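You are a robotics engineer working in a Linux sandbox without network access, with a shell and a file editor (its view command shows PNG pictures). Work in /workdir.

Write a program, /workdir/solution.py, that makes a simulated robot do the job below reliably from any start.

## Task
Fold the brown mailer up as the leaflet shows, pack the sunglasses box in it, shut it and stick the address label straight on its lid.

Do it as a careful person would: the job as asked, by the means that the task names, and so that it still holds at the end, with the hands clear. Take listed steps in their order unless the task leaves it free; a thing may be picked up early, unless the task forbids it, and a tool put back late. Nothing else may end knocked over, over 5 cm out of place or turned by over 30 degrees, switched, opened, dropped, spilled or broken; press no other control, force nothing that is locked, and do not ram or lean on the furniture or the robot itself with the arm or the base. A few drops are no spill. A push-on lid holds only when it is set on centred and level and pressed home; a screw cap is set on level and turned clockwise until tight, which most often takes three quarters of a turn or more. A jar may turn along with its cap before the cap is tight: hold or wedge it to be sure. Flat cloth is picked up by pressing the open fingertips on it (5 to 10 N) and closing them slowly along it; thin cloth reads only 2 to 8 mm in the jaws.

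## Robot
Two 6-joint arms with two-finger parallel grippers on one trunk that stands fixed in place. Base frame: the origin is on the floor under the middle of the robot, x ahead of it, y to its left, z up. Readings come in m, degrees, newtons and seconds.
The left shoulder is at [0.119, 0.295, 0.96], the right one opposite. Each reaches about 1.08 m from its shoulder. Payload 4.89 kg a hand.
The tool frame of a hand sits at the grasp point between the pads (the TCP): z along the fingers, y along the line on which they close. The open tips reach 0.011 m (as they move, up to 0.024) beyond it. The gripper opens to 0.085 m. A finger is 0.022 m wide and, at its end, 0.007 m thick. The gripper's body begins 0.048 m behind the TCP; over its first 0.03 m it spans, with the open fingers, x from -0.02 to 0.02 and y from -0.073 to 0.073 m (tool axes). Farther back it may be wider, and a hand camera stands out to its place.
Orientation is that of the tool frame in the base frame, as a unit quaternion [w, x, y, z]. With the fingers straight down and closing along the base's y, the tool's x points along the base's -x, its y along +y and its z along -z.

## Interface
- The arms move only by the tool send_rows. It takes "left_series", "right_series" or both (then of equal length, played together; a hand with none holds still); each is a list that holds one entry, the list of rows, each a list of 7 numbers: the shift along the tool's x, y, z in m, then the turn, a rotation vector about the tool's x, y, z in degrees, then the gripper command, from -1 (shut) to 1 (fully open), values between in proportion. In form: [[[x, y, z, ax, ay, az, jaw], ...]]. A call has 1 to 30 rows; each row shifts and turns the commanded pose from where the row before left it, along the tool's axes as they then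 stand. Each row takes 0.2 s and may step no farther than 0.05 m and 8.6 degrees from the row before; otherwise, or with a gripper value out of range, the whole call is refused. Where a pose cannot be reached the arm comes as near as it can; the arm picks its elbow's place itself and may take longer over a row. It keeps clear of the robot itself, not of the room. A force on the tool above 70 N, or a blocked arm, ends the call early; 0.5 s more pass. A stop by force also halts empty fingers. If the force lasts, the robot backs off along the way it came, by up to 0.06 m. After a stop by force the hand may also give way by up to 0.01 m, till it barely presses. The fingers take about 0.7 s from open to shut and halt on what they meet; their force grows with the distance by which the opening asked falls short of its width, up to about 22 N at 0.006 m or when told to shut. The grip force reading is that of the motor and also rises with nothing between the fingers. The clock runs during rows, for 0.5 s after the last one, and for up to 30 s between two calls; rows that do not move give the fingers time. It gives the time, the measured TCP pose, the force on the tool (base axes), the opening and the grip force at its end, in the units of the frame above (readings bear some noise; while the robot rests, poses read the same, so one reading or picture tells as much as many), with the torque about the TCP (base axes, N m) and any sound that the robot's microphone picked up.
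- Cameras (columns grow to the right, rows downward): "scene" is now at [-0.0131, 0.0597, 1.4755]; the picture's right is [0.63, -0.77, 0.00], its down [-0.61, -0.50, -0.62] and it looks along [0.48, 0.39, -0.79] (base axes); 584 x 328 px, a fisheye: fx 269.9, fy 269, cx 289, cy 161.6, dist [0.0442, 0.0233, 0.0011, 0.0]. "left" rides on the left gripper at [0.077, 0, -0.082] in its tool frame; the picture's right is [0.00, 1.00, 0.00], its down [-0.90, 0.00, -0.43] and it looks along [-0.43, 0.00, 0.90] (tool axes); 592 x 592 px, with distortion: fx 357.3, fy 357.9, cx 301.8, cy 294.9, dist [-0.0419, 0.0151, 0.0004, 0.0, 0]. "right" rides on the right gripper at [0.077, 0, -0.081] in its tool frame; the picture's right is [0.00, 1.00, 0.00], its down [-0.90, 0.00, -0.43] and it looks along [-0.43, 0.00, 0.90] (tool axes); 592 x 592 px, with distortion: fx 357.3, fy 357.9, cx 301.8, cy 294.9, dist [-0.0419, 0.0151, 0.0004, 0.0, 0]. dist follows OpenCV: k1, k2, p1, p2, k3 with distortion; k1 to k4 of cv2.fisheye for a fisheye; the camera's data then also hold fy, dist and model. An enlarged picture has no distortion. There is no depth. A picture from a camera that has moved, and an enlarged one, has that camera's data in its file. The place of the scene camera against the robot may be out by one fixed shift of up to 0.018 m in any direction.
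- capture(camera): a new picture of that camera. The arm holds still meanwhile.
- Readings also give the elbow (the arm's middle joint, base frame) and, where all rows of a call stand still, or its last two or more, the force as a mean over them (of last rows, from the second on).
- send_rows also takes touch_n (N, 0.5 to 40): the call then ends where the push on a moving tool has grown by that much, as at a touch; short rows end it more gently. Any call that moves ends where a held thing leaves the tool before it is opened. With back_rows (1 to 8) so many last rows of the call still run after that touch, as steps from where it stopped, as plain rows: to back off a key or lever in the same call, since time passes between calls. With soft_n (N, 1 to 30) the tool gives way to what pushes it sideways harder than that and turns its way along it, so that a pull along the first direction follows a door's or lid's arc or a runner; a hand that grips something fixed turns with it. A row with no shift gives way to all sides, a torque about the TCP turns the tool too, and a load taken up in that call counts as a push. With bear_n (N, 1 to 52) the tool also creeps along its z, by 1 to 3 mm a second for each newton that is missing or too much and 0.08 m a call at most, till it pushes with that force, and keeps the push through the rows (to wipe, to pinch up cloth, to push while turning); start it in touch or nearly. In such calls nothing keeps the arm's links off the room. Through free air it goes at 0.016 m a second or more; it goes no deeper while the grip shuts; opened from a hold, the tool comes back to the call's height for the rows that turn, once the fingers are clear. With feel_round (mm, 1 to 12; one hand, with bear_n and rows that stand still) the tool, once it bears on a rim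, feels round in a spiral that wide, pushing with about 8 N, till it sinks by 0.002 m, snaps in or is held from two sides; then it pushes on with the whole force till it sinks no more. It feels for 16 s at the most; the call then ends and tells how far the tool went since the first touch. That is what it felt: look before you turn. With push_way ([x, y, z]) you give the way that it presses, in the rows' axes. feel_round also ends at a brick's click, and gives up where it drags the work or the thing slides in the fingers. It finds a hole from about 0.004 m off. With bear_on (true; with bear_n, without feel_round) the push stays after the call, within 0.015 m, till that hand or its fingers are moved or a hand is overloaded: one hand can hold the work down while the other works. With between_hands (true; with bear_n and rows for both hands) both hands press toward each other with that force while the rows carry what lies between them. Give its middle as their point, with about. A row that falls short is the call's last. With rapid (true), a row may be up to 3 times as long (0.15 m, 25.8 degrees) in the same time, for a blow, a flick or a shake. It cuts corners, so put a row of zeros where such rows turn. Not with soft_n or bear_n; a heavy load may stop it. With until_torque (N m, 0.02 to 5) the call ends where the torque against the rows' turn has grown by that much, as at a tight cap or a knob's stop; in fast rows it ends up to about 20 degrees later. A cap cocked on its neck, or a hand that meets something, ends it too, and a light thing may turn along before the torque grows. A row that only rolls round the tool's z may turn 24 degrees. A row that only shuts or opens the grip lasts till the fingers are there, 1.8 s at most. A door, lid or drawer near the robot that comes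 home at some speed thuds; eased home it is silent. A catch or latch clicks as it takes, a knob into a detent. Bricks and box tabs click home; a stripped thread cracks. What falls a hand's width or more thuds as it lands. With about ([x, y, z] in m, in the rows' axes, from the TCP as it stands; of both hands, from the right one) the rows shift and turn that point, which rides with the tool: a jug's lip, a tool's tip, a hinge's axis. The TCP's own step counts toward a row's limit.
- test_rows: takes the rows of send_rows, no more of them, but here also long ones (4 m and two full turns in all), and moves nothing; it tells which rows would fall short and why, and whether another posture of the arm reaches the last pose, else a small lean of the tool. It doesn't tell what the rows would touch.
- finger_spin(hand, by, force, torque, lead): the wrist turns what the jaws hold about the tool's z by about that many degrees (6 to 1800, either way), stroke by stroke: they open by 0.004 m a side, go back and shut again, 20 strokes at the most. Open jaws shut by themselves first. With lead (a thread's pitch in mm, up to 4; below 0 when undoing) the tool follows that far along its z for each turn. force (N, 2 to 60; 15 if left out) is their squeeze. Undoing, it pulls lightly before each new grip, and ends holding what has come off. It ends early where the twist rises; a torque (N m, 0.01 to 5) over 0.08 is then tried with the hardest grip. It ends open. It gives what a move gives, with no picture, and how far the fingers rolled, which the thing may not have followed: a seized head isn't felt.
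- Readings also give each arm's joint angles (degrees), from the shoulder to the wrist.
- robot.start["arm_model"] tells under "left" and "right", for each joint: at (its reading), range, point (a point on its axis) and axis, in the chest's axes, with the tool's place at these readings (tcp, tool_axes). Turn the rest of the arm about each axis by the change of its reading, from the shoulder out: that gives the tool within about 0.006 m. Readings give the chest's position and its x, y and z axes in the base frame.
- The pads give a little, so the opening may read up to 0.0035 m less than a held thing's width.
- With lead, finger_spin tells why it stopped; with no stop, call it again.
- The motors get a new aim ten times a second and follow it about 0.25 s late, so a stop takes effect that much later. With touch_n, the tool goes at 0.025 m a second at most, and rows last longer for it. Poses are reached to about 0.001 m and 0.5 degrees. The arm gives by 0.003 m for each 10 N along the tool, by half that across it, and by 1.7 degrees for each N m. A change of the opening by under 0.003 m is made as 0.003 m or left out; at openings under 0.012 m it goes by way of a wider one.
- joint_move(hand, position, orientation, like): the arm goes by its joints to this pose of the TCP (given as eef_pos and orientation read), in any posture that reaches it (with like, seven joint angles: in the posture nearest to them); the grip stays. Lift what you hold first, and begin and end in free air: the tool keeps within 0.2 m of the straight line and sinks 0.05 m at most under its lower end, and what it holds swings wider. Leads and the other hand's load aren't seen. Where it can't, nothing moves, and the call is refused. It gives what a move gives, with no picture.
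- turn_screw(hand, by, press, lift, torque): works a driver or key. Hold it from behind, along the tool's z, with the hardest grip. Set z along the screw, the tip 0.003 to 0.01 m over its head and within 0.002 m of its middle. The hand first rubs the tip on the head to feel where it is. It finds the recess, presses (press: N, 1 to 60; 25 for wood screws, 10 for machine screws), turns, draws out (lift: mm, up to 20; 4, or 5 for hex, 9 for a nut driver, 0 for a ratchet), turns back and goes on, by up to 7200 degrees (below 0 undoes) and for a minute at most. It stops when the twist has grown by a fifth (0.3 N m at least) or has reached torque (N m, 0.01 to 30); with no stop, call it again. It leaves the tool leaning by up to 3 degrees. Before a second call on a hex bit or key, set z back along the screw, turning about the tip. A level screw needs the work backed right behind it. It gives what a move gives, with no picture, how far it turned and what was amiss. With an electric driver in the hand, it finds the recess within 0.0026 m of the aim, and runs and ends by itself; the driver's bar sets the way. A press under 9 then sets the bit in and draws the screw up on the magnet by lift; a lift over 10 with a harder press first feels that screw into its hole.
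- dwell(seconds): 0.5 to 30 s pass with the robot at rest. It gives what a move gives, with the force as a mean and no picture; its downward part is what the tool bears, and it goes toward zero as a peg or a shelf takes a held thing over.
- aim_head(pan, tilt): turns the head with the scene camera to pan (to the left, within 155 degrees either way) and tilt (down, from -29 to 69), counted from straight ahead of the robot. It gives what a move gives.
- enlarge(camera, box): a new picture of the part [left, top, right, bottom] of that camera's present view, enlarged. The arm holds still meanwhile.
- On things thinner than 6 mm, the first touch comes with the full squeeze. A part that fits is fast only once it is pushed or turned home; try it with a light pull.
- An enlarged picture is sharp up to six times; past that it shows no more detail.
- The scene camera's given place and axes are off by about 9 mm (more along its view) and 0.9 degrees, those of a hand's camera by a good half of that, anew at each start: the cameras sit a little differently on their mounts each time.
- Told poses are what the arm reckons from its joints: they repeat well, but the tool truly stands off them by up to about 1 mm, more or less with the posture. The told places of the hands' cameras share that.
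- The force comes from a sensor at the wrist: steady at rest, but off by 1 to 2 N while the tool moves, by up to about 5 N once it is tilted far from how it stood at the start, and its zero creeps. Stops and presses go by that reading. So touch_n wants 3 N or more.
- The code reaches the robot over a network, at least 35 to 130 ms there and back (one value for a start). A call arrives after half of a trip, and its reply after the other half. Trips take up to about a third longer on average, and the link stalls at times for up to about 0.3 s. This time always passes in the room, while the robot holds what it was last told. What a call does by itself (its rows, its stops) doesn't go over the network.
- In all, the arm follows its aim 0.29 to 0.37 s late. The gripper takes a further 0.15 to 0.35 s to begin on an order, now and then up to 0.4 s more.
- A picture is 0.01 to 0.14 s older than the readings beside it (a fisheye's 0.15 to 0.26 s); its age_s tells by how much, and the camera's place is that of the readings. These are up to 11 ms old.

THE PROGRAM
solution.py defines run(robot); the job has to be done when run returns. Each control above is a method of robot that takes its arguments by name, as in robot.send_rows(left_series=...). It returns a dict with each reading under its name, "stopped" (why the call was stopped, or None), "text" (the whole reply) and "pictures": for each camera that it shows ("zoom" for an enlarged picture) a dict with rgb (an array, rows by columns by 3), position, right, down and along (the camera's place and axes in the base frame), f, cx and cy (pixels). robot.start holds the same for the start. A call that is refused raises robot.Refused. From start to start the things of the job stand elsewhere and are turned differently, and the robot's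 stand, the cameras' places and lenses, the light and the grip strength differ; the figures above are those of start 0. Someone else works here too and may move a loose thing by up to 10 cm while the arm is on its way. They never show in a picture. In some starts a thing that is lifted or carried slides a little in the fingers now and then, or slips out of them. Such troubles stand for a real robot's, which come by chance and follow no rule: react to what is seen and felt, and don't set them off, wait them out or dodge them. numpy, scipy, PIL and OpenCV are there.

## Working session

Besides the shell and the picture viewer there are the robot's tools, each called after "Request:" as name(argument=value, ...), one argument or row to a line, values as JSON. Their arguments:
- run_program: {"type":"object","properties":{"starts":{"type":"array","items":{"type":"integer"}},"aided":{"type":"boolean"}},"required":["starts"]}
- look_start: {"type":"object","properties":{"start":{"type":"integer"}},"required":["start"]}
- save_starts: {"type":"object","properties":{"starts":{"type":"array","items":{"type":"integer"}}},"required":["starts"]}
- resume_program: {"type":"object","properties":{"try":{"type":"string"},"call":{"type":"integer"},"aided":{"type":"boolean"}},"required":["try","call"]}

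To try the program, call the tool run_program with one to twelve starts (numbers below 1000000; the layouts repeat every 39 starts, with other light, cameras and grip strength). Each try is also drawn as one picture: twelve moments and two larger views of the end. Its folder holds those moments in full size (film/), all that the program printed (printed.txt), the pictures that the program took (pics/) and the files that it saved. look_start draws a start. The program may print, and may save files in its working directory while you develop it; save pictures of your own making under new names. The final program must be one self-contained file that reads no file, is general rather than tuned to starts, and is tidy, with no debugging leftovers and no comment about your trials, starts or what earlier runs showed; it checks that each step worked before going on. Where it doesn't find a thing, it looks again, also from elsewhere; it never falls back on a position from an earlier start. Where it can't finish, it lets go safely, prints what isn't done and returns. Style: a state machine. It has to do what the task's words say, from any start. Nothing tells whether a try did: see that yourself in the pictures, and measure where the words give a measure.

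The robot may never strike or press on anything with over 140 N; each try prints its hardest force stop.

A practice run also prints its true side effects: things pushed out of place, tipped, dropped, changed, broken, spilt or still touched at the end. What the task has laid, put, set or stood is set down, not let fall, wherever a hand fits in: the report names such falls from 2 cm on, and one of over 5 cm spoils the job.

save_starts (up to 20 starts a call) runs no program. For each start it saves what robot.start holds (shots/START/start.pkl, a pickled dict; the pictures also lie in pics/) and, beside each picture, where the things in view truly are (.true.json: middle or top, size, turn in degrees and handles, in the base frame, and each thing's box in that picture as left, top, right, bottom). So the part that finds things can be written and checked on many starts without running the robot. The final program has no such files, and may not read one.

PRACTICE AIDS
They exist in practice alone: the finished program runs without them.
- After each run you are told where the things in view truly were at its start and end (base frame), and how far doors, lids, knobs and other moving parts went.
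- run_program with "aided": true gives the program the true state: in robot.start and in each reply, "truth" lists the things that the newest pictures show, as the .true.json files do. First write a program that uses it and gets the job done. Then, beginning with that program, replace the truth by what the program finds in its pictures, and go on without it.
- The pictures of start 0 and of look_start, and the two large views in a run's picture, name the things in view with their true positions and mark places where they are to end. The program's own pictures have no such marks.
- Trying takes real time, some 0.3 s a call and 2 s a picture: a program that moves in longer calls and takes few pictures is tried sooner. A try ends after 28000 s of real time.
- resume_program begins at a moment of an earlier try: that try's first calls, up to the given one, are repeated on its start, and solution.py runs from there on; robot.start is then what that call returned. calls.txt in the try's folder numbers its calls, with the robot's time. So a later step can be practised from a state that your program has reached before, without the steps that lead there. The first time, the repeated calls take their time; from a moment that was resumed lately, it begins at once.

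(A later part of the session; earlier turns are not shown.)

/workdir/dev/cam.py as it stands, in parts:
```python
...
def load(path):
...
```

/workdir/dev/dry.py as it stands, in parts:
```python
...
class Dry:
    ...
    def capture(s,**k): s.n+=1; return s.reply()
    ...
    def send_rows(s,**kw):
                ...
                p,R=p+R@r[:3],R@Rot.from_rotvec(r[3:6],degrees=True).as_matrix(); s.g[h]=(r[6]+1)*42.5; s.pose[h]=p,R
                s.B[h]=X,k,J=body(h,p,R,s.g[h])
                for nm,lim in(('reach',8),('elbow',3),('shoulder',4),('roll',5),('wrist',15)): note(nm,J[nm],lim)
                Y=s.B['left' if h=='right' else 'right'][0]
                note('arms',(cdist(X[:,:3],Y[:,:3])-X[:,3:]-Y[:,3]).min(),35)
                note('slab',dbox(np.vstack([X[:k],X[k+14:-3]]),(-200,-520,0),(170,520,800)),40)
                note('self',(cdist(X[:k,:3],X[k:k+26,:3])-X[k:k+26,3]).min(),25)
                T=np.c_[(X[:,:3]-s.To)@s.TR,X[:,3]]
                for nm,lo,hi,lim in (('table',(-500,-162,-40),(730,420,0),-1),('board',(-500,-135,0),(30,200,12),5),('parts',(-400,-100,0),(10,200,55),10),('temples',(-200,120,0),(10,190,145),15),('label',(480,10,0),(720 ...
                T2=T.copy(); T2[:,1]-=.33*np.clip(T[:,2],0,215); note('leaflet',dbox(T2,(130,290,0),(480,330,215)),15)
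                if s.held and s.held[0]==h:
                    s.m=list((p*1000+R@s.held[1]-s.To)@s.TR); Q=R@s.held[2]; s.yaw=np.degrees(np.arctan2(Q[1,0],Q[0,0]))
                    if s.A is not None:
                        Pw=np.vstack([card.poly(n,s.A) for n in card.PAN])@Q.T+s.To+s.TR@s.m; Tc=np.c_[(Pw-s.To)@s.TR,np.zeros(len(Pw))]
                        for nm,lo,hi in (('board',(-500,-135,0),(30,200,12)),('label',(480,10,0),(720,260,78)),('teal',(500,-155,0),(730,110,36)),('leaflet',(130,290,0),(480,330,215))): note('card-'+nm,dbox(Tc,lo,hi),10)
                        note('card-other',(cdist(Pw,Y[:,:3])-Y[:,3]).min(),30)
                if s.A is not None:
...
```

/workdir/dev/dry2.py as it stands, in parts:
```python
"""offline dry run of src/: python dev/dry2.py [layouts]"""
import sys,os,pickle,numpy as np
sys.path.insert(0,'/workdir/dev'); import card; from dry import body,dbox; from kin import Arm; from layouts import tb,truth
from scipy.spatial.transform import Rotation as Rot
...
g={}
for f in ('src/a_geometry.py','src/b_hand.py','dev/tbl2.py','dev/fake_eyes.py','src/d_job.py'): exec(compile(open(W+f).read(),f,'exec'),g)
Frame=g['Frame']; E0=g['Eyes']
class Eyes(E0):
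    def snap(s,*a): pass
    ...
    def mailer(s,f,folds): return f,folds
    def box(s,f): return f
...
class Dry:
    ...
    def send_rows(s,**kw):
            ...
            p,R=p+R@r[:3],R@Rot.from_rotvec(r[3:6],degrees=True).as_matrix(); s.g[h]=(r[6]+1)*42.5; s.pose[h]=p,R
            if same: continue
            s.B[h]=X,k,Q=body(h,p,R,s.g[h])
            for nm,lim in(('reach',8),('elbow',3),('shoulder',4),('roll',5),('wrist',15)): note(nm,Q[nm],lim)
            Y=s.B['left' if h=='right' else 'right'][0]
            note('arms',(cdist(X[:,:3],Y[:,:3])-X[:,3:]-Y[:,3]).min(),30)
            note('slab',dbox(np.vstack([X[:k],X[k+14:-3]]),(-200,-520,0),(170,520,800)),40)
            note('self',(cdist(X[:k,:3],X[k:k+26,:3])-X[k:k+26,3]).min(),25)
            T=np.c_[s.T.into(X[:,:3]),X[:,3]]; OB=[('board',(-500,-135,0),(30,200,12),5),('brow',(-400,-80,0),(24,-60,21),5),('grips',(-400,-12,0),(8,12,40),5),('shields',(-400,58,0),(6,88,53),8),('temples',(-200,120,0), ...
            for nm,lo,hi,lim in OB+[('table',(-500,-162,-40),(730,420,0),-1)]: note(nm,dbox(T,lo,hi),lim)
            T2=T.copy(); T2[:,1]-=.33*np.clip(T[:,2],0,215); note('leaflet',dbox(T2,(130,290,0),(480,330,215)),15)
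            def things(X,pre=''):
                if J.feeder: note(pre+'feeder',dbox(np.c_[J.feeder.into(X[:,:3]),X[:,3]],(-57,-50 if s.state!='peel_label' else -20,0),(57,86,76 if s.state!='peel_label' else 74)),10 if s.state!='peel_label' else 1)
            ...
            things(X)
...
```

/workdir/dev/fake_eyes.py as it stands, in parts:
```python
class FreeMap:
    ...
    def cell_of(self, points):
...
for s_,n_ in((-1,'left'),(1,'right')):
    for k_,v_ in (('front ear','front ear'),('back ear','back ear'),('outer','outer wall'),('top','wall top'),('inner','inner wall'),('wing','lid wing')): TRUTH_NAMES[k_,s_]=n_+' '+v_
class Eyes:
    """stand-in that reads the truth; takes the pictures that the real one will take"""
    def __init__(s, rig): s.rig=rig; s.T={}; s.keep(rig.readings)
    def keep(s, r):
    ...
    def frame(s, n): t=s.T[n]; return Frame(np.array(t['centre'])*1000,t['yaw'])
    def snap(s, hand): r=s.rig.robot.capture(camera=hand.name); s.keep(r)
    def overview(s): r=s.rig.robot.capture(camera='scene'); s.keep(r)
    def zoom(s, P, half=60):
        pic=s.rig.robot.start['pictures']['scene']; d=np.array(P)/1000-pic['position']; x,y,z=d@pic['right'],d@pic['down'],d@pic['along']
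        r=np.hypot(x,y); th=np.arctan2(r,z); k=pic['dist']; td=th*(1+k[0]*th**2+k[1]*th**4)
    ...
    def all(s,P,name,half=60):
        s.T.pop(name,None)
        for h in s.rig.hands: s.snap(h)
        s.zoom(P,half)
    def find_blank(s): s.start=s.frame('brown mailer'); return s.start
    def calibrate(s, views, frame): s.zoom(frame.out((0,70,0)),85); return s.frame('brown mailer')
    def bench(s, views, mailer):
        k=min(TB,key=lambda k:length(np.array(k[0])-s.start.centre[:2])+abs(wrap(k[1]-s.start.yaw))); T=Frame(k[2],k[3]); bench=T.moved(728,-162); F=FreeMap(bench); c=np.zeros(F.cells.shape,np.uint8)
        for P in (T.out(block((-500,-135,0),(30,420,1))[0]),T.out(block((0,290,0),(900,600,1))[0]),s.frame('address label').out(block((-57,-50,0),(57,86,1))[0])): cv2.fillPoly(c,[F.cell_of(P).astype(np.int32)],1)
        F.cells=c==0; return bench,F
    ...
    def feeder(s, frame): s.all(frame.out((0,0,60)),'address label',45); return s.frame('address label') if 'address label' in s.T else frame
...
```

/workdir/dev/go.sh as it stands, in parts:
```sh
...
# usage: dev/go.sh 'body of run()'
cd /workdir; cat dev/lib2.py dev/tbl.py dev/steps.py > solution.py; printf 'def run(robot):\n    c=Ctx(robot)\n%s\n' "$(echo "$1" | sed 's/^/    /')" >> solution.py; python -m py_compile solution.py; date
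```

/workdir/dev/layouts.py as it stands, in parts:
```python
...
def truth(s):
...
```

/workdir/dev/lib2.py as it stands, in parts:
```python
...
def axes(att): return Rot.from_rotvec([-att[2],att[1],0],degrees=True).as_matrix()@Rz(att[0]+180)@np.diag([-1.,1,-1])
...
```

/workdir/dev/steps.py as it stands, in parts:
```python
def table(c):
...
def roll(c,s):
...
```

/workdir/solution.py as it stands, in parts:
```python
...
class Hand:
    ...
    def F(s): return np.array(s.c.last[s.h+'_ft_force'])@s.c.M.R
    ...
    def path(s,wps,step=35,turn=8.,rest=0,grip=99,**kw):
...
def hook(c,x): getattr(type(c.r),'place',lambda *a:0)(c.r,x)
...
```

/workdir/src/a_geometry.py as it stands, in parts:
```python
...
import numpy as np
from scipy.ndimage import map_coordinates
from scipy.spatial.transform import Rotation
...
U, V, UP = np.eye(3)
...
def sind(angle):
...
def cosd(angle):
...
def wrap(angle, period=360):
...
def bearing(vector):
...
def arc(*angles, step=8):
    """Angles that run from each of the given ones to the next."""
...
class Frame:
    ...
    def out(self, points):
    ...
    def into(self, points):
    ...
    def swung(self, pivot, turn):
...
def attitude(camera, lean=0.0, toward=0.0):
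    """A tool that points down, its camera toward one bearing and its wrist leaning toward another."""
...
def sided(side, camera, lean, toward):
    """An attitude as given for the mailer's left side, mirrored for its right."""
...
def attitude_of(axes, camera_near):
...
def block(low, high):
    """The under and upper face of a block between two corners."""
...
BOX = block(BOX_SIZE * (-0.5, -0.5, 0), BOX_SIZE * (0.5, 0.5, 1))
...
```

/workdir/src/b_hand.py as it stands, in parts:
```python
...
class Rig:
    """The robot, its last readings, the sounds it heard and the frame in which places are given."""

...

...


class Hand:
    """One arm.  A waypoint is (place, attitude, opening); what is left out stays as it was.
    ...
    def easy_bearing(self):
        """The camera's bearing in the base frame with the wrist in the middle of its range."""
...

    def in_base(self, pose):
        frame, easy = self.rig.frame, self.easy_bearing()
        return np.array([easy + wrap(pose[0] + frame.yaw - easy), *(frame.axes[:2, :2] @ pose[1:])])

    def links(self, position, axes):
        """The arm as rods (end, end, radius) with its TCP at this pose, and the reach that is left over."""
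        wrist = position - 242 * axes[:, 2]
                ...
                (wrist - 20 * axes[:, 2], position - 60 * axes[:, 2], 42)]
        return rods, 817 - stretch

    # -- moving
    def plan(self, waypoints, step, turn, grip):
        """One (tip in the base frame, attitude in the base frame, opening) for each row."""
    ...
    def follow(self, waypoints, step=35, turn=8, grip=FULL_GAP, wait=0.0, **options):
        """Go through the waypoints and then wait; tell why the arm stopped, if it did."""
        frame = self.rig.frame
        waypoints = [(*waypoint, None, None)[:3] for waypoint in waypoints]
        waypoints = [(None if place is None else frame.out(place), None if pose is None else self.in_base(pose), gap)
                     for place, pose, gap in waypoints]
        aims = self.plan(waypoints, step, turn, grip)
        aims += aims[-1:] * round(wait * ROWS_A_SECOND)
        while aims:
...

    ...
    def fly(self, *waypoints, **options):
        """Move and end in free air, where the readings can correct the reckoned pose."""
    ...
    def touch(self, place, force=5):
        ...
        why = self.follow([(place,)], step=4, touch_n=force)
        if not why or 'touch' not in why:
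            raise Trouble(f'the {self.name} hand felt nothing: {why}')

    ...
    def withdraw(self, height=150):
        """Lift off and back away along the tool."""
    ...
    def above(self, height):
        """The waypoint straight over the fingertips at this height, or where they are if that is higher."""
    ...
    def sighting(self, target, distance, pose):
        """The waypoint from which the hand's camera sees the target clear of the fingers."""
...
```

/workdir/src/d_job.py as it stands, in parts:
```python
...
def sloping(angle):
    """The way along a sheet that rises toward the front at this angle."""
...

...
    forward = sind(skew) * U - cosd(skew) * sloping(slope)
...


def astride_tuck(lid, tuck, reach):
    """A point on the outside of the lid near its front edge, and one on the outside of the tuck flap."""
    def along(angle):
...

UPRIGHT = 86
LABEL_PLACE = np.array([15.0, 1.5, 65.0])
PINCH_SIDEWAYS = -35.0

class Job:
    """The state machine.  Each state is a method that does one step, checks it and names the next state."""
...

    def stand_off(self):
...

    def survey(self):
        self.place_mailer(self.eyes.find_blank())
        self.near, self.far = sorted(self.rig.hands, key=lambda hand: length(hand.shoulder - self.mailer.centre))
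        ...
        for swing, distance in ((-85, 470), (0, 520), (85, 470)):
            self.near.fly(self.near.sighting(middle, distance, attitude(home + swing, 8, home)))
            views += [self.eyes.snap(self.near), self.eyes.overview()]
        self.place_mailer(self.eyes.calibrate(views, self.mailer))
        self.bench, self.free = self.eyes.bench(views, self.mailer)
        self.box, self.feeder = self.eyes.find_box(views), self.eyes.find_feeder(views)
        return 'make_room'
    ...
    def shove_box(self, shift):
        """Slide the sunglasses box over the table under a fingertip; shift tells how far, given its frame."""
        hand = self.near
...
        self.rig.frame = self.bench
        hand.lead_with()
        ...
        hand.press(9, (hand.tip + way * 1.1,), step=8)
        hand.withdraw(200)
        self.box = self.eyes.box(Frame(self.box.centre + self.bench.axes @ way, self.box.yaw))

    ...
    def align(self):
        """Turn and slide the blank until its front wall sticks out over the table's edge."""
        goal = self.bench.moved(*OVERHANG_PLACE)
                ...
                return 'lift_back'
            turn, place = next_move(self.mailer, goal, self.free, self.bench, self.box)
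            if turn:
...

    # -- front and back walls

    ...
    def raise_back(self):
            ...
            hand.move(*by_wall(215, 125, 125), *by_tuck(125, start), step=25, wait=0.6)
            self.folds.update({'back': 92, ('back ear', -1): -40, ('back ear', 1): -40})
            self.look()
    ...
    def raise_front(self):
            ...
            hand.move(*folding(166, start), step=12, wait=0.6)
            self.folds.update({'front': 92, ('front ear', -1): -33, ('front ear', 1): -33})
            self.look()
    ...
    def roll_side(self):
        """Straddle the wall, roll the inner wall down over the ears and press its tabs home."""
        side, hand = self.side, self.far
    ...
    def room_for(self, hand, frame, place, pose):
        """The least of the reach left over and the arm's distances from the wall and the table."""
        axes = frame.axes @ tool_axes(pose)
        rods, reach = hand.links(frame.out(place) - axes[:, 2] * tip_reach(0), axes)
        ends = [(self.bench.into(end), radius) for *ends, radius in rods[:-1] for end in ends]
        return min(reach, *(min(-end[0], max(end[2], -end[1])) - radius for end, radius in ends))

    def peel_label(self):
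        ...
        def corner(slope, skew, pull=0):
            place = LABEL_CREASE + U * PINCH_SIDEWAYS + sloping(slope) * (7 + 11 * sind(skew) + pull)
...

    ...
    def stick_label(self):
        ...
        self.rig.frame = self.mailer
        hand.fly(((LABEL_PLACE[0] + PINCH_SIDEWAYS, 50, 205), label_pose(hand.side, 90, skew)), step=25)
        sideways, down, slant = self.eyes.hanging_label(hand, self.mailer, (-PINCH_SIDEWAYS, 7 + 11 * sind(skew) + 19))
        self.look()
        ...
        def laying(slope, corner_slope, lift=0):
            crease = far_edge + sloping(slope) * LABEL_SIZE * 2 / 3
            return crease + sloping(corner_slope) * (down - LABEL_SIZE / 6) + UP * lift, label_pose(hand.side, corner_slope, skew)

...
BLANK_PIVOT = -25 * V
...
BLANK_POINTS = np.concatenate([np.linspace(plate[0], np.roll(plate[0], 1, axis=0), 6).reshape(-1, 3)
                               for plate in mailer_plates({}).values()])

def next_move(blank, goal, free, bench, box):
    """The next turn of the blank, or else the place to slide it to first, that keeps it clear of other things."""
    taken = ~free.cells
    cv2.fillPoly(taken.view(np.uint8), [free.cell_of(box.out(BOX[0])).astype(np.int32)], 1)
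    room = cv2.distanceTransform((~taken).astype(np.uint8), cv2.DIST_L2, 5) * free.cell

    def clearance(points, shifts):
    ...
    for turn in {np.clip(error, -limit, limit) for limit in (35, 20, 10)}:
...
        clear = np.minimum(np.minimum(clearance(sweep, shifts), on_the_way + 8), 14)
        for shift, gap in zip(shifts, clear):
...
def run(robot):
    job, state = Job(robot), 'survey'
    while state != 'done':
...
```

```bash
cd /workdir && python - <<'E'
import re
p='src/d_job.py'; s=open(p).read()
def rep(a,b):
    global s
    assert s.count(a)==1,(a,s.count(a)); s=s.replace(a,b)
rep('''def label_pose(slope, skew):
    """Jaws that hold such a sheet by its faces, the wrist swung to the left in its plane by skew."""
    forward = sind(skew) * U - cosd(skew) * sloping(slope)
    across = cosd(skew) * U + sind(skew) * sloping(slope)
    return attitude_of(np.c_[across, np.cross(forward, across), forward], 0)
''','''def label_pose(side, slope, skew):
    """Jaws that hold such a sheet by its faces, the camera to one side and the wrist swung to the left by skew."""
    forward = sind(skew) * U - cosd(skew) * sloping(slope)
    across = side * (cosd(skew) * U + sind(skew) * sloping(slope))
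    return attitude_of(np.c_[across, np.cross(forward, across), forward], 90 - 90 * side)
''')
rep("return place, label_pose(slope, skew)","return place, label_pose(hand.side, slope, skew)")
rep("label_pose(90, skew)), step=25)","label_pose(hand.side, 90, skew)), step=25)")
rep("+ UP * lift, label_pose(corner_slope, skew)","+ UP * lift, label_pose(hand.side, corner_slope, skew)")
rep('''    def stand_off(self):
        """Take the far hand out of the way, to where it sees the mailer."""
        self.rig.frame = self.mailer
        toward = bearing(self.mailer.into(self.far.shoulder))
        self.far.fly(self.far.above(200), self.far.sighting(UP * 40, 480, attitude(toward, 38, toward)))
''','''    def stand_off(self):
        """Take the far hand out of the way, to where it sees the mailer; only the left one has room to swing out."""
        hand, self.rig.frame = self.far, self.mailer
        toward = bearing(self.mailer.into(hand.shoulder)) - (24 if hand.side < 0 else 0)
        hand.fly(hand.above(200), hand.sighting(UP * 40, 660, attitude(toward, 40, toward)), step=45)
''')
rep("hand, pose = self.near, attitude(300, 33, 205)","hand = self.near\n        pose = attitude(300, 33, 205) if hand.side > 0 else attitude(240, 15, 225)")
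rep('''        hand, first = self.near, self.side != self.near.side
        spot = np.array([-self.side * (48 if first else 38), -59, 29.0])
        pose = sided(self.side, 0, 14 if first else 10, 0)
''','''        hand = self.near
        spot, pose = np.array([-self.side * 48, -59, 29.0]), sided(self.side, 0, 14, 0)
''')
rep('''        sweep = np.concatenate([blank.swung(BLANK_PIVOT, angle).out(BLANK_POINTS) for angle in arc(0, turn, step=5)[1:]])
''','''        sweep = [blank.swung(BLANK_PIVOT, angle).out(BLANK_POINTS) for angle in arc(0, turn, step=5)[1:]]
        sweep = np.concatenate([*sweep, blank.out(PUSHING_FINGER * (np.sign(turn), 1, 1))])
''')
rep('''BLANK_POINTS = np.concatenate''','''PUSHING_FINGER = block((94, 236, 0), (128, 276, 0))[0]
BLANK_POINTS = np.concatenate''')
open(p,'w').write(s)
p='dev/dry2.py'; s=open(p).read()
rep("('parts',(-400,-100,0),(10,200,55),10),","('brow',(-400,-80,0),(24,-60,21),5),('grips',(-400,-12,0),(8,12,40),5),('shields',(-400,58,0),(6,88,53),8),")
open(p,'w').write(s)
E
python dev/dry2.py 2>&1 | cut -c1-300 | grep -v "link/\|table -3"
```

```text
2 calls 242 time 658 -4 [ 277. -132.] skew [201, 0, 0]
31 calls 249 time 677 [ 276. -115.] -10 [ 277. -132.] skew [206, 0, 0]
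8 calls 256 time 688 [ 283. -106.] 10 [ 277. -132.] skew [204, 0, 0]
4 calls 249 time 678 -12 [ 277. -132.] skew [195, 0, 0]
3 calls 271 time 730 -20 [346. -84.] -35 -35 [ 281. -139.] -24 [ 277. -132.] skew [204, 0, 0]
22 calls 266 time 714 [347. -48.] -35 [ 349. -103.] -35 -30 [ 277. -132.] skew [176, 0, 0]
35 calls 242 time 659 6 [ 277. -132.] skew [170, 0, 0]
11 calls 238 time 654 [ 277. -132.] skew [174, 0, 0]
17 calls 256 time 693 -35 -28 [ 277. -132.] skew [180, 0, 0]
27 calls 250 time 675 [ 293. -107.] -19 [ 277. -132.] skew [176, 0, 0]
hover:92<align l leaflet -5(17)
shove_box:132<fetch_b l arm/card 8(11,22+)
shove_box:132<make_ro l arms 20(17)
shove_box:133<make_ro l arms 23(17)
align:169 l leaflet -19(17)
turn_blank:192<align l temples -9(17); leaflet -5(17)
turn_blank:195<align l temples -9(17); leaflet -61(17)
turn_blank:197<align l leaflet -61(17)
lift_back:225 r wall 19(3,8+)
raise_back:250 r wall 18(3,8+)
raise_front:282 l slab 9(8,3+)
raise_front:284 l slab 19(3,8+)
raise_front:294 r block/rwing 5(31,3+)
raise_front:294 l block/lwing 5(22,27+)
fold_ears:366 r arms 14(17,27+)
fold_ears:369 r arms 26(17,27+)
fold_ears:371 r arms 27(17,27+)
raise_side:387 l slab 15(31,2+)
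raise_side:387 r slab 28(27,22)
raise_side:388 l slab 29(31,2)
roll_side:406 l slab 21(31,2)
roll_side:407 l slab 26(31,2); arms 19(4,2+)
roll_side:407 r arms 19(27,35+); reach 4(17)
roll_side:411 l arms 24(4,2+)
roll_side:411 r arms 24(27,17+); reach 6(17)
roll_side:420 r reach 5(17)
shut:551 l reach 3(11)
shut:556 r pad/fw -2(2,3+)
shut:556 l pad/fw -2(17,11+)
peel_label:596 l self 2(35,11+); wall 17(27)
peel_label:597 r wall 14(8)
peel_label:597 l self 2(35,11+); arms 30(11); wall 19(27)
peel_label:603 r wall 12(8)
peel_label:603 l self 2(35,11+)
peel_label:604 l self 2(11,35+)
peel_label:605 l self 7(11,35+)
```

```bash
cd /workdir && python - <<'E'
def edit(p,*pairs):
    s=open(p).read()
    for a,b in pairs:
        assert s.count(a)==1,(a,s.count(a)); s=s.replace(a,b)
    open(p,'w').write(s)
edit('src/d_job.py',
('''def label_pose(side, slope, skew):
    """Jaws that hold such a sheet by its faces, the camera to one side and the wrist swung to the left by skew."""
    forward = sind(skew) * U - cosd(skew) * sloping(slope)
    across = side * (cosd(skew) * U + sind(skew) * sloping(slope))
    return attitude_of(np.c_[across, np.cross(forward, across), forward], 90 - 90 * side)
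''','''def label_pose(slope, skew):
    """Jaws that hold such a sheet by its faces, the wrist swung to the left in its plane by skew."""
    forward = sind(skew) * U - cosd(skew) * sloping(slope)
    across = cosd(skew) * U + sind(skew) * sloping(slope)
    return attitude_of(np.c_[across, np.cross(forward, across), forward], 0)
'''),
("label_pose(hand.side, slope, skew)","label_pose(slope, skew)"),("label_pose(hand.side, 90, skew)","label_pose(90, skew)"),("label_pose(hand.side, corner_slope, skew)","label_pose(corner_slope, skew)"),
('''    room = cv2.distanceTransform((~taken).astype(np.uint8), cv2.DIST_L2, 5) * free.cell
''','''    room = (distance_transform_edt(~taken) - distance_transform_edt(taken)) * free.cell
'''),
('''"""The least of the reach left over and the arm's distances from the wall and the table."""''','''"""The least of the arm's play and its distances from the wall and the table."""'''),
("rods, reach = hand.links(","rods, play = hand.links("),("return min(reach, *(","return min(play, *("),
)
edit('src/a_geometry.py',("from scipy.ndimage import map_coordinates","from scipy.ndimage import distance_transform_edt, map_coordinates"))
edit('src/b_hand.py',
('''and the reach that is left over."""''','''and the play left in reach and roll."""'''),
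('''        return rods, 817 - stretch
''','''        roll = np.degrees(np.arccos(np.clip((knee - wrist) @ axes[:, 0] / 100, -1, 1)))
        return rods, min(817 - stretch, 2 * (172 - roll))
'''),
('''    def in_base(self, pose):
        frame, easy = self.rig.frame, self.easy_bearing()
        return np.array([easy + wrap(pose[0] + frame.yaw - easy), *(frame.axes[:2, :2] @ pose[1:])])
''','''    def in_base(self, pose, before):
        """An attitude in the base frame, reached from the one before without winding the wrist up."""
        frame = self.rig.frame
        camera = pose[0] + frame.yaw
        near = before[0] if abs(wrap(camera - before[0])) < 25 else self.easy_bearing()
        return np.array([near + wrap(camera - near), *(frame.axes[:2, :2] @ pose[1:])])
'''),
('''        frame = self.rig.frame
        waypoints = [(*waypoint, None, None)[:3] for waypoint in waypoints]
        waypoints = [(None if place is None else frame.out(place), None if pose is None else self.in_base(pose), gap)
                     for place, pose, gap in waypoints]
        aims = self.plan(waypoints, step, turn, grip)
''','''        aims, last = [], self.pose
        for place, pose, gap in ((*waypoint, None, None)[:3] for waypoint in waypoints):
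            last = last if pose is None else self.in_base(pose, last)
            aims.append((None if place is None else self.rig.frame.out(place), last, gap))
        aims = self.plan(aims, step, turn, grip)
'''))
E
cat > dev/ed.py <<'E'
def edit(p,*pairs):
    s=open('/workdir/'+p).read()
    for a,b in pairs:
        assert s.count(a)==1,(a,s.count(a)); s=s.replace(a,b)
    open('/workdir/'+p,'w').write(s)
E
(python dev/dry2.py 17 3 22 12 27 36 > /tmp/a.txt 2>&1 &  python dev/dry2.py 0 35 11 29 19 9 33 > /tmp/b.txt 2>&1; wait); cat /tmp/a.txt /tmp/b.txt | cut -c1-300 | grep -v "link/\|table -3\|^fold_e\|^raise\|^roll"
```

```text
17 calls 313 time 800 [342.  16.] -10 [335. -20.] -10 [317. -97.] [ 327. -127.] -10 [301. -94.] -10 [ 285. -122.] -23 [ 277. -132.] skew [180, 0, 0]
3 calls 290 time 766 -20 [346. -84.] -35 [339. -49.] -10 [ 332. -125.] -20 [ 289. -130.] -29 [ 277. -132.] skew [204, 0, 0]
22 calls 267 time 720 [347. -48.] -35 [ 349. -103.] -35 -30 [ 277. -132.] skew [176, 0, 0]
12 calls 287 time 757 [349. -37.] -20 [352. -98.] -10 [ 334. -125.] -20 [ 301. -129.] -32 [ 277. -132.] skew [176, 0, 0]
27 calls 251 time 683 [ 293. -107.] -19 [ 277. -132.] skew [176, 0, 0]
36 calls 284 time 745 [348. -48.] -20 [351. -90.] -10 -10 [ 326. -113.] -35 -7 [ 277. -132.] skew [176, 0, 0]
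shove_box:132<make_ro l arms 20(17)
shove_box:132<fetch_b l arm/card 8(12,22+)
shove_box:133<make_ro l arms 23(17)
turn_blank:195<align l temples 8(17)
turn_blank:197<align l temples 6(17)
lift_back:225 r wall 19(3)
shut:556 l pad/fw -2(12,22+)
shut:556 r pad/fw -2(3)
0 calls 262 time 705 [271. -18.] 20 [ 294. -113.] 32 [ 277. -132.] skew [173, 0, 0]
35 calls 243 time 664 6 [ 277. -132.] skew [170, 0, 0]
11 calls 239 time 659 [ 277. -132.] skew [174, 0, 0]
29 calls 285 time 751 [346.  13.] -10 [338. -43.] -10 [ 311. -110.] [ 321. -130.] -35 -6 [ 277. -132.] skew [200, 0, 0]
19 calls 292 time 764 [353. -37.] -10 [345. -63.] -10 [ 318. -130.] -20 [ 286. -136.] -21 [ 277. -132.] skew [204, 0, 0]
9 calls 268 time 718 10 [291. -71.] 35 2 [ 277. -132.] skew [170, 0, 0]
33 calls 243 time 661 -2 [ 277. -132.] skew [170, 0, 0]
shove_box:132<fetch_b l arm/card 8(11,0+)
turn_blank:192<align l feeder 7(0,9)
turn_blank:195<align l feeder -6(9,0)
turn_blank:195<align r temples 13(29)
turn_blank:197<align r temples 13(29)
turn_blank:197<align l feeder 2(9)
lift_back:225 r wall 19(19)
shut:551 l reach 3(11)
shut:556 l pad/fw -2(11,33+)
shut:556 r pad/fw -2(19,29)
peel_label:597 l arms 30(11)
```

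```bash
cd /workdir && python - <<'E'
import sys; sys.path.insert(0,'dev')
from ed import edit
edit('src/d_job.py',
("next_move(self.mailer, goal, self.free, self.bench, self.box)","next_move(self.mailer, goal, self.free, self.bench, [self.box.out(BOX[0]), self.feeder.out(FEEDER_BERTH)])"),
("def next_move(blank, goal, free, bench, box):","def next_move(blank, goal, free, bench, outlines):"),
('''    cv2.fillPoly(taken.view(np.uint8), [free.cell_of(box.out(BOX[0])).astype(np.int32)], 1)
''','''    for outline in outlines:
        cv2.fillPoly(taken.view(np.uint8), [free.cell_of(outline).astype(np.int32)], 1)
'''),
("PUSHING_FINGER = block","FEEDER_BERTH = block((-75, -55, 0), (75, 100, 0))[0]\nPUSHING_FINGER = block"),
("        hand.withdraw(200)\n        self.box = self.eyes.box(","        hand.withdraw(235)\n        self.box = self.eyes.box("),
('''            self.near.fly(self.near.sighting(middle, distance, attitude(home + swing, 8, home)))
''','''            self.near.fly(self.near.sighting(middle, distance, attitude(home + swing, 8, home)), step=45)
'''),
)
edit('dev/fake_eyes.py',
('''    def snap(s, hand): r=s.rig.robot.capture(camera=hand.name); s.keep(r)
    def overview(s): r=s.rig.robot.capture(camera='scene'); s.keep(r)
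''','''    def snap(s, hand, P=None, size=330):
        r=s.rig.robot.capture(camera=hand.name); s.keep(r); pic=r['pictures'][hand.name]
        d=(s.rig.frame.out((0,60,0)) if P is None else P)/1000-pic['position']; x,y,z=d@pic['right'],d@pic['down'],d@pic['along']
        if z>.56:
            u,v,h=pic['cx']+pic['f']*x/z,pic['cy']+pic['f']*y/z,max(50,pic['f']*size/1000/z*.9)
            if 0<u<592 and 0<v<592: s.keep(s.rig.robot.enlarge(camera=hand.name,box=[int(k) for k in np.clip([u-h,v-h,u+h,v+h],0,592)]))
    def overview(s): r=s.rig.robot.capture(camera='scene'); s.keep(r); s.zoom(s.rig.frame.out((0,70,0)),100)
'''),
("def __init__(s, rig): s.rig=rig; s.T={}; s.keep(rig.readings)","def __init__(s, rig): s.rig=rig; s.T={}; s.keep(rig.readings); s.pic={k:v for k,v in rig.readings['pictures']['scene'].items() if k!='rgb'}"),
("pic=s.rig.robot.start['pictures']['scene'];","pic=s.pic;"),
("for h in s.rig.hands: s.snap(h)","for h in s.rig.hands: s.snap(h,P,half*4.2)"),
("s.zoom(frame.out((0,70,0)),85); return","return"),
)
E
cat > dev/hook.py <<'E'


# ======================================================= dev hook (never in the final file)
import sys, io, pickle, base64, traceback, time as _time
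RESUME = None
STOP_AT = None
_LOG = open('log.txt', 'w')
def log(*a): print(*a, file=_LOG, flush=True)
_SHORT = {'front wall':'fw','back wall':'bw','lid':'lid','tuck flap':'tuck'}
for _n in ('left', 'right'):
    for _a, _b in (('front ear','fe'),('back ear','be'),('outer wall','ow'),('wall top','wt'),('inner wall','iw'),('lid wing','wing')): _SHORT[_n+' '+_a] = _n[0]+_b
def _f(v): return '[' + ' '.join('%.0f' % x for x in v) + ']'
class Proxy:
    def __init__(s, robot, n=0):
        s.robot, s.n, s.start, s.Refused = robot, n, robot.start, robot.Refused
        s.truth, s.said, s.shots, s.looks, s.job = {}, {}, [], [], None
        s.keep(robot.start)
    def keep(s, r):
        for t in r.get('truth', []): s.truth[t['name']] = dict(t, call=s.n)
    def news(s):
        out = []; B = s.job.bench if s.job and s.job.bench else Frame((0, 0), 0)
        for n, t in s.truth.items():
            k = {'brown mailer':'M','sunglasses box':'B','address label':'L'}.get(n)
            if k: v = _f([*B.into(np.array(t['centre'])*1000), wrap(t['yaw']-B.yaw)])
            elif n.startswith('brown mailer ') and 'now' in t: k, v = _SHORT.get(n[13:], n), '%.0f' % t['now']
            else: continue
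            if s.said.get(k, '0') != v: out.append(k+'='+v); s.said[k] = v
        return ' '.join(out)
    def __getattr__(s, name):
        def call(**kw):
            r = getattr(s.robot, name)(**kw); s.n += 1; s.keep(r); s.last = r
            if name in ('capture', 'enlarge'):
                s.shots.append(dict(call=s.n, camera=kw['camera'], zoom=name == 'enlarge', box=kw.get('box'), readings={k: v for k, v in r.items() if k not in ('pictures', 'truth', 'text')}))
            return r
        return call
def _where():
    f = sys._getframe(2); out = []
    while f:
        if isinstance(f.f_locals.get('self'), Job) and '<' not in f.f_code.co_name: out.append('%s:%d' % (f.f_code.co_name, f.f_lineno))
        f = f.f_back
    return '<'.join(out[:2])
_play = Hand.play
def _logged_play(self, aims, **options):
    why = _play(self, aims, **options); P = self.rig.robot; r = self.rig.readings
    heard = re.findall(r'heard: .*', r['text'])
    log(P.n, 't%.0f' % r['time'], _where(), self.name[0], len(aims), 'tip', _f(self.tip), 'F', _f(self.force), 'w%.1f' % self.width, (why or '')[:90], *heard, P.news())
    return why
Hand.play = _logged_play
def _plain(x):
    if isinstance(x, Frame): return ('frame', tuple(x.centre[:2]), x.yaw)
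    if isinstance(x, Hand): return x.name
    if isinstance(x, dict): return dict(x)
    if isinstance(x, (tuple, list)): return [_plain(y) for y in x]
    return x if isinstance(x, (int, float, str, np.ndarray, np.floating, bool)) else None
def _watch(name):
    real = getattr(Eyes, name)
    def method(self, *a, **k):
        P = self.rig.robot; t0 = _time.process_time(); out = real(self, *a, **k); J = P.job
        P.looks.append(dict(kind=name, where=_where(), args=_plain(a), out=_plain(out), shots=P.shots, truth=dict(P.truth), call=P.n, mailer=_plain(J.mailer), folds=dict(J.folds), bench=_plain(J.bench), box=_plain(J.box), feeder=_plain(J.feeder))); P.shots = []
        B = J.bench or Frame((0, 0), 0); F = out[0] if isinstance(out, tuple) else out; txt = ''
        if isinstance(F, Frame):
            txt = _f([*B.into(F.centre)[:2], wrap(F.yaw-B.yaw)])
            t = P.truth.get({'mailer':'brown mailer','calibrate':'brown mailer','find_blank':'brown mailer','box':'sunglasses box','find_box':'sunglasses box','feeder':'address label','find_feeder':'address label'}.get(name))
            if t: txt += ' err %.1f %.1f %.1f' % (*Frame(np.array(t['centre'])*1000, t['yaw']).into(F.centre)[:2], wrap(F.yaw-t['yaw'], 180))
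            if name == 'mailer': txt += ' ' + ' '.join('%s%.0f' % (k if isinstance(k, str) else 'lr'[k[1] > 0]+'-'+k[0].replace(' ', ''), v) for k, v in out[1].items() if abs(v-a[1].get(k, 0)) > 1.5)
        else: txt = str(out)[:100]
        log(P.n, 'SEE', name, txt, 'cpu%.1f' % (_time.process_time()-t0), '|', P.news())
        with open('looks.pkl', 'wb') as f: pickle.dump(P.looks, f)
        return out
    setattr(Eyes, name, method)
for _n in ('find_blank', 'calibrate', 'bench', 'find_box', 'find_feeder', 'mailer', 'box', 'feeder', 'hanging_label', 'stuck_label', 'packed'):
    if hasattr(Eyes, _n): _watch(_n)
class _Save(pickle.Pickler):
    def persistent_id(s, o):
        if isinstance(o, Proxy): return 'robot'
        if isinstance(o, type) and globals().get(o.__name__) is o and o.__module__ == Job.__module__: return o.__name__
        if isinstance(o, dict) and 'left_eef_pos' in o: return 'readings'
        if isinstance(o, np.ndarray) and o.size > 200000: return 'big'
def _state(name):
    real = getattr(Job, name)
    def method(self):
        P = self.rig.robot
        if sys._getframe(1).f_code.co_name in ('run', 'work'):
            with open('state_%03d_%s.pkl' % (P.n, name), 'wb') as f: _Save(f).dump(self)
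            log('=====', name, P.n); print(P.n, name, end='; ')
            if name == STOP_AT: raise SystemExit
        try: return real(self)
        except Trouble as e: log('TROUBLE', name, e); print('TROUBLE', e); raise
    setattr(Job, name, method)
for _n in STATES: _state(_n)
_run = run
def run(robot):
    global FIRST_STATE
    P = Proxy(robot, RESUME[0] if RESUME else 0); init = Job.__init__
    def start(self, robot):
        if RESUME:
            class Load(pickle.Unpickler):
                def persistent_load(s, k): return {'robot': P, 'readings': P.start, 'big': None}.get(k, globals().get(k))
            try: init(self, robot)
            except Exception: pass
            self.__dict__.update(Load(io.BytesIO(base64.b64decode(RESUME[2]))).load().__dict__)
        else: init(self, robot)
        P.job = self
    Job.__init__ = start
    if RESUME: FIRST_STATE = RESUME[1]
    try: _run(P)
    except SystemExit: pass
    except Exception: log(traceback.format_exc()); print(traceback.format_exc()[-400:])
    finally: Job.__init__ = init
E
cat > dev/build.py <<'E'
"""python dev/build.py final | fake|real [run-folder state-file-prefix] [stop=STATE] [extra=FILE]"""
import sys,glob,base64,re,os
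os.chdir('/workdir'); a=[x for x in sys.argv[1:] if '=' not in x]; o=dict(x.split('=') for x in sys.argv[1:] if '=' in x)
eyes=['dev/tbl2.py','dev/fake_eyes.py'] if a[0]=='fake' else ['src/c_vision.py']
src=''.join(open(f).read() for f in ['src/a_geometry.py','src/b_hand.py',*eyes,'src/d_job.py'])
if a[0]!='final':
    if 'extra' in o: src+=open(o['extra']).read()
    names=re.findall(r'    def (\w+)\(self\):',src[src.index('class Job'):]); names=[n for n in dict.fromkeys(names) if f"'{n}'" in src]
    h=open('dev/hook.py').read().replace('RESUME = None','STATES = %r\nRESUME = None'%names)
    if len(a)>1:
        f,=glob.glob(f'runs/{a[1]}*/state_{a[2]}*.pkl'); n,st=re.search(r'state_(\d+)_(\w+)\.pkl',f).groups()
        h=h.replace('RESUME = None','RESUME = %r'%((int(n),o.get('state',st),base64.b64encode(open(f,'rb').read()).decode()),)); print('resume',f.split('/')[1],int(n),st)
    if 'stop' in o: h=h.replace('STOP_AT = None','STOP_AT = %r'%o['stop'])
    src+=h
open('solution.py','w').write(src); compile(src,'solution.py','exec')
E
python - <<'E'
import sys; sys.path.insert(0,'/workdir/dev')
from ed import edit
edit('src/d_job.py',("job, state = Job(robot), 'survey'","job, state = Job(robot), FIRST_STATE"),("UPRIGHT = 86\n","FIRST_STATE = 'survey'\nUPRIGHT = 86\n"))
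E
python dev/dry2.py 0 9 2>&1 | cut -c1-300 | grep -v "link/\|table -3\|^fold_e\|^raise\|^roll"; python dev/build.py fake; grep -n "^STATES" solution.py; grep -h -i "touch" runs/0[23]*/log.txt | head -3; cat runs/041_start2/pics/349_scene.json | head -c 400
```

```text
0 calls 274 time 730 [261. -28.] 10 [278. -65.] 10 [ 294. -113.] 32 [ 277. -132.] skew [173, 0, 0]
9 calls 282 time 752 [ 264. -123.] 10 [281. -91.] 10 [ 287. -128.] 27 [ 277. -132.] skew [170, 0, 0]
shove_box:133<fetch_b l arm/card 9(0,9)
turn_blank:196<align l teal 8(9)
shut:557 l pad/fw -2(0,9)
1155:STATES = ['survey', 'make_room', 'align', 'lift_back', 'raise_back', 'raise_front', 'present_side', 'fold_ears', 'raise_side', 'roll_side', 'crease_tuck', 'fold_wing', 'face_front', 'fetch_box', 'pack', 'shut', 'peel_label', 'stick_label', 'rub_label']
21 touch l [-94.3 -10.9  73.7] [-0.3  2.1  1.1] g0 bw=66 fw=68 lbe=80 lfe=80 liw=81 low=34 lwt=38 rfe=-1
37 touch l [-94.2 -11.9  67.2] [-0.2  1.   0. ] g0 bw=87 fw=91 lbe=90 lfe=88 liw=47 llidwing=10 low=28 lwt=79 rbe=-39 rfe=-34
16 touch l [-93.5 -11.5  68. ] [ 0.  -0.1  1. ] g0 bw=88 fw=91 lbe=90 lfe=90 liw=98 llidwing=10 low=90 lwt=81 rbe=-39 rfe=-34
{"position": [0.0021, -0.0464, 1.4822], "right": [-0.4659, -0.8848, 0.0], "down": [-0.6561, 0.3455, -0.6709], "along": [0.5936, -0.3126, -0.7415], "f": 269.9, "cx": 289.0, "cy": 161.6, "fy": 269.0, "dist": [0.0442, 0.0233, 0.0011, 0.0], "model": "fisheye", "age_s": 0.194}
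```

```bash
cd /workdir && python - <<'E'
import sys; sys.path.insert(0,'/workdir/dev')
from ed import edit
edit('src/b_hand.py',("if not why or 'touch' not in why:","if not why or 'reach' in why:"))
E
python dev/build.py fake
```

```text
(no output)
```

Request:
run_program(
  starts=[0,8],
  aided=true,
)

```text
start 0: the program ran to its end; ended at 392 s after 233 calls; force stops 0; side effects: po mailer front is still touched; picture: runs/042_start0/film.png
truly, at the start (base frame, m): brown mailer middle [0.581, 0.401, 0.741], turned -97.0 degrees; sunglasses box middle [0.827, 0.114, 0.758], turned -112.0 degrees; brown mailer inside top [0.585, 0.401, 0.743], turned -97.0 degrees; address label middle [0.967, 0.177, 0.815], turned -49.0 degrees; brown mailer left front ear middle [0.508, 0.533, 0.741], turned to -0.0 degrees (shut 90.0, open 0.0); brown mailer left outer wall middle [0.598, 0.53, 0.741], turned to -0.0 degrees (shut 90.0, open 0.0); side shield middle [0.49, 0.622, 0.772], turned -45.0 degrees; left sport temple middle [0.543, 0.682, 0.816], turned -45.0 degrees; ear grip middle [0.438, 0.57, 0.764], turned -45.0 degrees; brown mailer left wall top middle [0.602, 0.565, 0.741], turned to 0.0 degrees (shut 90.0, open 0.0); brown mailer front wall middle [0.492, 0.413, 0.741], turned to 0.0 degrees (shut 90.0, open 0.0); brown mailer left inner wall middle [0.606, 0.599, 0.741], turned to 0.0 degrees (shut 90.0, open 0.0); brow pad middle [0.389, 0.52, 0.754], turned -45.0 degrees; brown mailer left back ear middle [0.685, 0.51, 0.741], turned to 0.0 degrees (shut 90.0, open 0.0); brown mailer back wall middle [0.671, 0.39, 0.741], turned to -0.0 degrees (shut 90.0, open 0.0); side shield middle [0.43, 0.683, 0.772], turned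 -45.0 degrees
truly, at the end (base frame, m): brown mailer middle [0.589, 0.354, 0.742], turned -127.0 degrees; sunglasses box middle [0.827, 0.114, 0.758], turned -112.0 degrees; brown mailer inside top [0.592, 0.351, 0.743], turned -127.0 degrees; address label middle [0.967, 0.177, 0.815], turned -49.0 degrees; brown mailer front wall middle [0.542, 0.389, 0.773], turned to 90.2 degrees (shut 90.0, open 0.0); brown mailer left front ear middle [0.61, 0.489, 0.772], turned to -14.0 degrees (shut 90.0, open 0.0); brown mailer right lid wing middle [0.577, 0.224, 0.862], turned to 0.0 degrees (shut 90.0, open 0.0); brown mailer right wall top middle [0.531, 0.278, 0.806], turned to 69.6 degrees (shut 90.0, open 0.0); brown mailer left outer wall middle [0.668, 0.457, 0.742], turned to 0.7 degrees (shut 90.0, open 0.0); brown mailer back wall middle [0.638, 0.316, 0.773], turned to 84.9 degrees (shut 90.0, open 0.0); brown mailer right inner wall middle [0.534, 0.281, 0.776], turned to 108.9 degrees (shut 90.0, open 0.0); brown mailer right outer wall middle [0.529, 0.275, 0.773], turned to 89.8 degrees (shut 90.0, open 0.0); brown mailer lid middle [0.644, 0.312, 0.862], turned to 0.7 degrees (shut 90.0, open 0.0); brown mailer tuck flap middle [0.649, 0.308, 0.947], turned to 1.1 degrees (shut 90.0, open 0.0); brown mailer right back ear middle [0.56, 0.256, 0.774], turned to 89.5 degrees (shut 90.0, open 0.0); brown mailer right front ear middle [0.46, 0.321, 0.772], turned to -69.6 degrees (shut 90.0, open 0.0)
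truly, parts that move: brown mailer left front ear turns from 90 (shut) to 0 (open) degrees: -0 at the start, -29 to -0 on the way, -14 at the end; brown mailer left outer wall turns from 90 (shut) to 0 (open) degrees: -0 at the start, -0 to 0.7 on the way, 0.7 at the end; brown mailer left wall top turns from 90 (shut) to 0 (open) degrees: 0 at the start, 0 to 0 on the way, -0 at the end; brown mailer front wall turns from 90 (shut) to 0 (open) degrees: 0 at the start, -1.1 to 147.3 on the way, 90.2 at the end; brown mailer left inner wall turns from 90 (shut) to 0 (open) degrees: 0 at the start, 0 to 0 on the way, -0 at the end; brown mailer left back ear turns from 90 (shut) to 0 (open) degrees: 0 at the start, -73.7 to 0 on the way, -41.7 at the end; brown mailer back wall turns from 90 (shut) to 0 (open) degrees: -0 at the start, -0.6 to 160.9 on the way, 84.9 at the end; brown mailer right outer wall turns from 90 (shut) to 0 (open) degrees: -0 at the start, -0 to 89.9 on the way, 89.8 at the end
0 survey; 15 make_room; 15 align; 125 lift_back; 145 raise_back; 163 raise_front; 186 present_side; 199 fold_ears; 215 raise_side; 223 roll_side; TROUBLE the tabs did not click home
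 call last):
  File "solution.py", line 1257, in run
    try: _run(P)
         ~~~~^^^
  File "solution.py", line 1150, in run
    state = getattr(job, state)()
  File "solution.py", line 1238, in method
    try: return real(self)
                ~~~~^^^^^^
  File "solution.py", line 873, in roll_side
    raise Trouble('the tabs did not click home')
<run_path>.Trouble: the tabs did not click home

start 8: the program ran to its end; ended at 185 s after 122 calls; force stops 0; side effects: po mailer is still touched; picture: runs/042_start8/film.png
truly, at the start (base frame, m): brown mailer middle [0.677, -0.15, 0.741], turned -100.0 degrees; sunglasses box middle [0.575, -0.433, 0.758], turned -67.0 degrees; brown mailer inside top [0.681, -0.151, 0.743], turned -100.0 degrees; address label middle [0.786, -0.449, 0.815], turned -65.0 degrees; brown mailer left front ear middle [0.61, -0.016, 0.741], turned to -0.0 degrees (shut 90.0, open 0.0); brown mailer left wall top middle [0.705, 0.012, 0.741], turned to 0.0 degrees (shut 90.0, open 0.0); brown mailer left outer wall middle [0.699, -0.022, 0.741], turned to -0.0 degrees (shut 90.0, open 0.0); ear grip middle [0.663, 0.143, 0.764], turned -90.0 degrees; brown mailer left inner wall middle [0.711, 0.046, 0.741], turned to 0.0 degrees (shut 90.0, open 0.0); brow pad middle [0.593, 0.143, 0.754], turned -90.0 degrees; side shield middle [0.737, 0.143, 0.772], turned -90.0 degrees; brown mailer front wall middle [0.588, -0.135, 0.741], turned to 0.0 degrees (shut 90.0, open 0.0); left sport temple middle [0.816, 0.149, 0.816], turned -90.0 degrees; brown mailer left back ear middle [0.786, -0.046, 0.741], turned to 0.0 degrees (shut 90.0, open 0.0); ear grip middle [0.663, 0.229, 0.764], turned -90.0 degrees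; brow pad middle [0.593, 0.229, 0.754], turned -90.0 degrees
truly, at the end (base frame, m): brown mailer middle [0.523, -0.134, 0.741], turned -91.0 degrees; sunglasses box middle [0.576, -0.482, 0.758], turned -67.0 degrees; brown mailer inside top [0.527, -0.134, 0.743], turned -91.0 degrees; address label middle [0.786, -0.449, 0.815], turned -65.0 degrees; brown mailer right outer wall middle [0.52, -0.264, 0.742], turned to 0.0 degrees (shut 90.0, open 0.0); brown mailer right back ear middle [0.593, -0.25, 0.773], turned to -41.4 degrees (shut 90.0, open 0.0); brown mailer back wall middle [0.579, -0.135, 0.773], turned to 96.2 degrees (shut 90.0, open 0.0); brown mailer front wall middle [0.433, -0.132, 0.741], turned to -1.0 degrees (shut 90.0, open 0.0); brown mailer right wall top middle [0.519, -0.299, 0.742], turned to -0.0 degrees (shut 90.0, open 0.0); brown mailer left front ear middle [0.437, -0.011, 0.741], turned to 0.0 degrees (shut 90.0, open 0.0); brown mailer right lid wing middle [0.565, -0.246, 0.862], turned to -0.1 degrees (shut 90.0, open 0.0); brown mailer right front ear middle [0.431, -0.253, 0.741], turned to 0.0 degrees (shut 90.0, open 0.0); brown mailer lid middle [0.568, -0.135, 0.861], turned to 1.1 degrees (shut 90.0, open 0.0); brown mailer right inner wall middle [0.518, -0.333, 0.742], turned to -0.0 degrees (shut 90.0, open 0.0); brown mailer left outer wall middle [0.527, -0.004, 0.742], turned to 0.0 degrees (shut 90.0, open 0.0); brown mailer tuck flap middle [0.557, -0.135, 0.946], turned to 1.1 degrees (shut 90.0, open 0.0)
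truly, parts that move: brown mailer left front ear turns from 90 (shut) to 0 (open) degrees: -0 at the start, -0 to -0 on the way, 0 at the end; brown mailer left wall top turns from 90 (shut) to 0 (open) degrees: 0 at the start, -0.5 to 0 on the way, -0.5 at the end; brown mailer left outer wall turns from 90 (shut) to 0 (open) degrees: -0 at the start, -0 to -0 on the way, 0 at the end; brown mailer left inner wall turns from 90 (shut) to 0 (open) degrees: 0 at the start, 0 to 0.6 on the way, 0.4 at the end; brown mailer front wall turns from 90 (shut) to 0 (open) degrees: 0 at the start, -1 to 0 on the way, -1 at the end; brown mailer left back ear turns from 90 (shut) to 0 (open) degrees: 0 at the start, -73.5 to 0 on the way, -41.4 at the end; brown mailer right front ear turns from 90 (shut) to 0 (open) degrees: -0 at the start, -0 to -0 on the way, 0 at the end; brown mailer right inner wall turns from 90 (shut) to 0 (open) degrees: 0 at the start, 0 to 0 on the way, -0 at the end
0 survey; 15 make_room; 30 align; 73 lift_back; 93 raise_back; 111 raise_front; TROUBLE the left arm stopped: out of reach
 + (0, -30, 60),), (under - V * 30,), (under,))
    ~~~~~~~~^^^^^^^^^^^^^^^^^^^^^^^^^^^^^^^^^^^^^^^^^^^^^^^^^^^^^^
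  File "solution.py", line 347, in fly
    self.move(*waypoints, wait=0.2, **options)
    ~~~~~~~~~^^^^^^^^^^^^^^^^^^^^^^^^^^^^^^^^^
  File "solution.py", line 343, in move
    raise Trouble(f'the {self.name} arm stopped: {why}')
<run_path>.Trouble: the left arm stopped: out of reach
```

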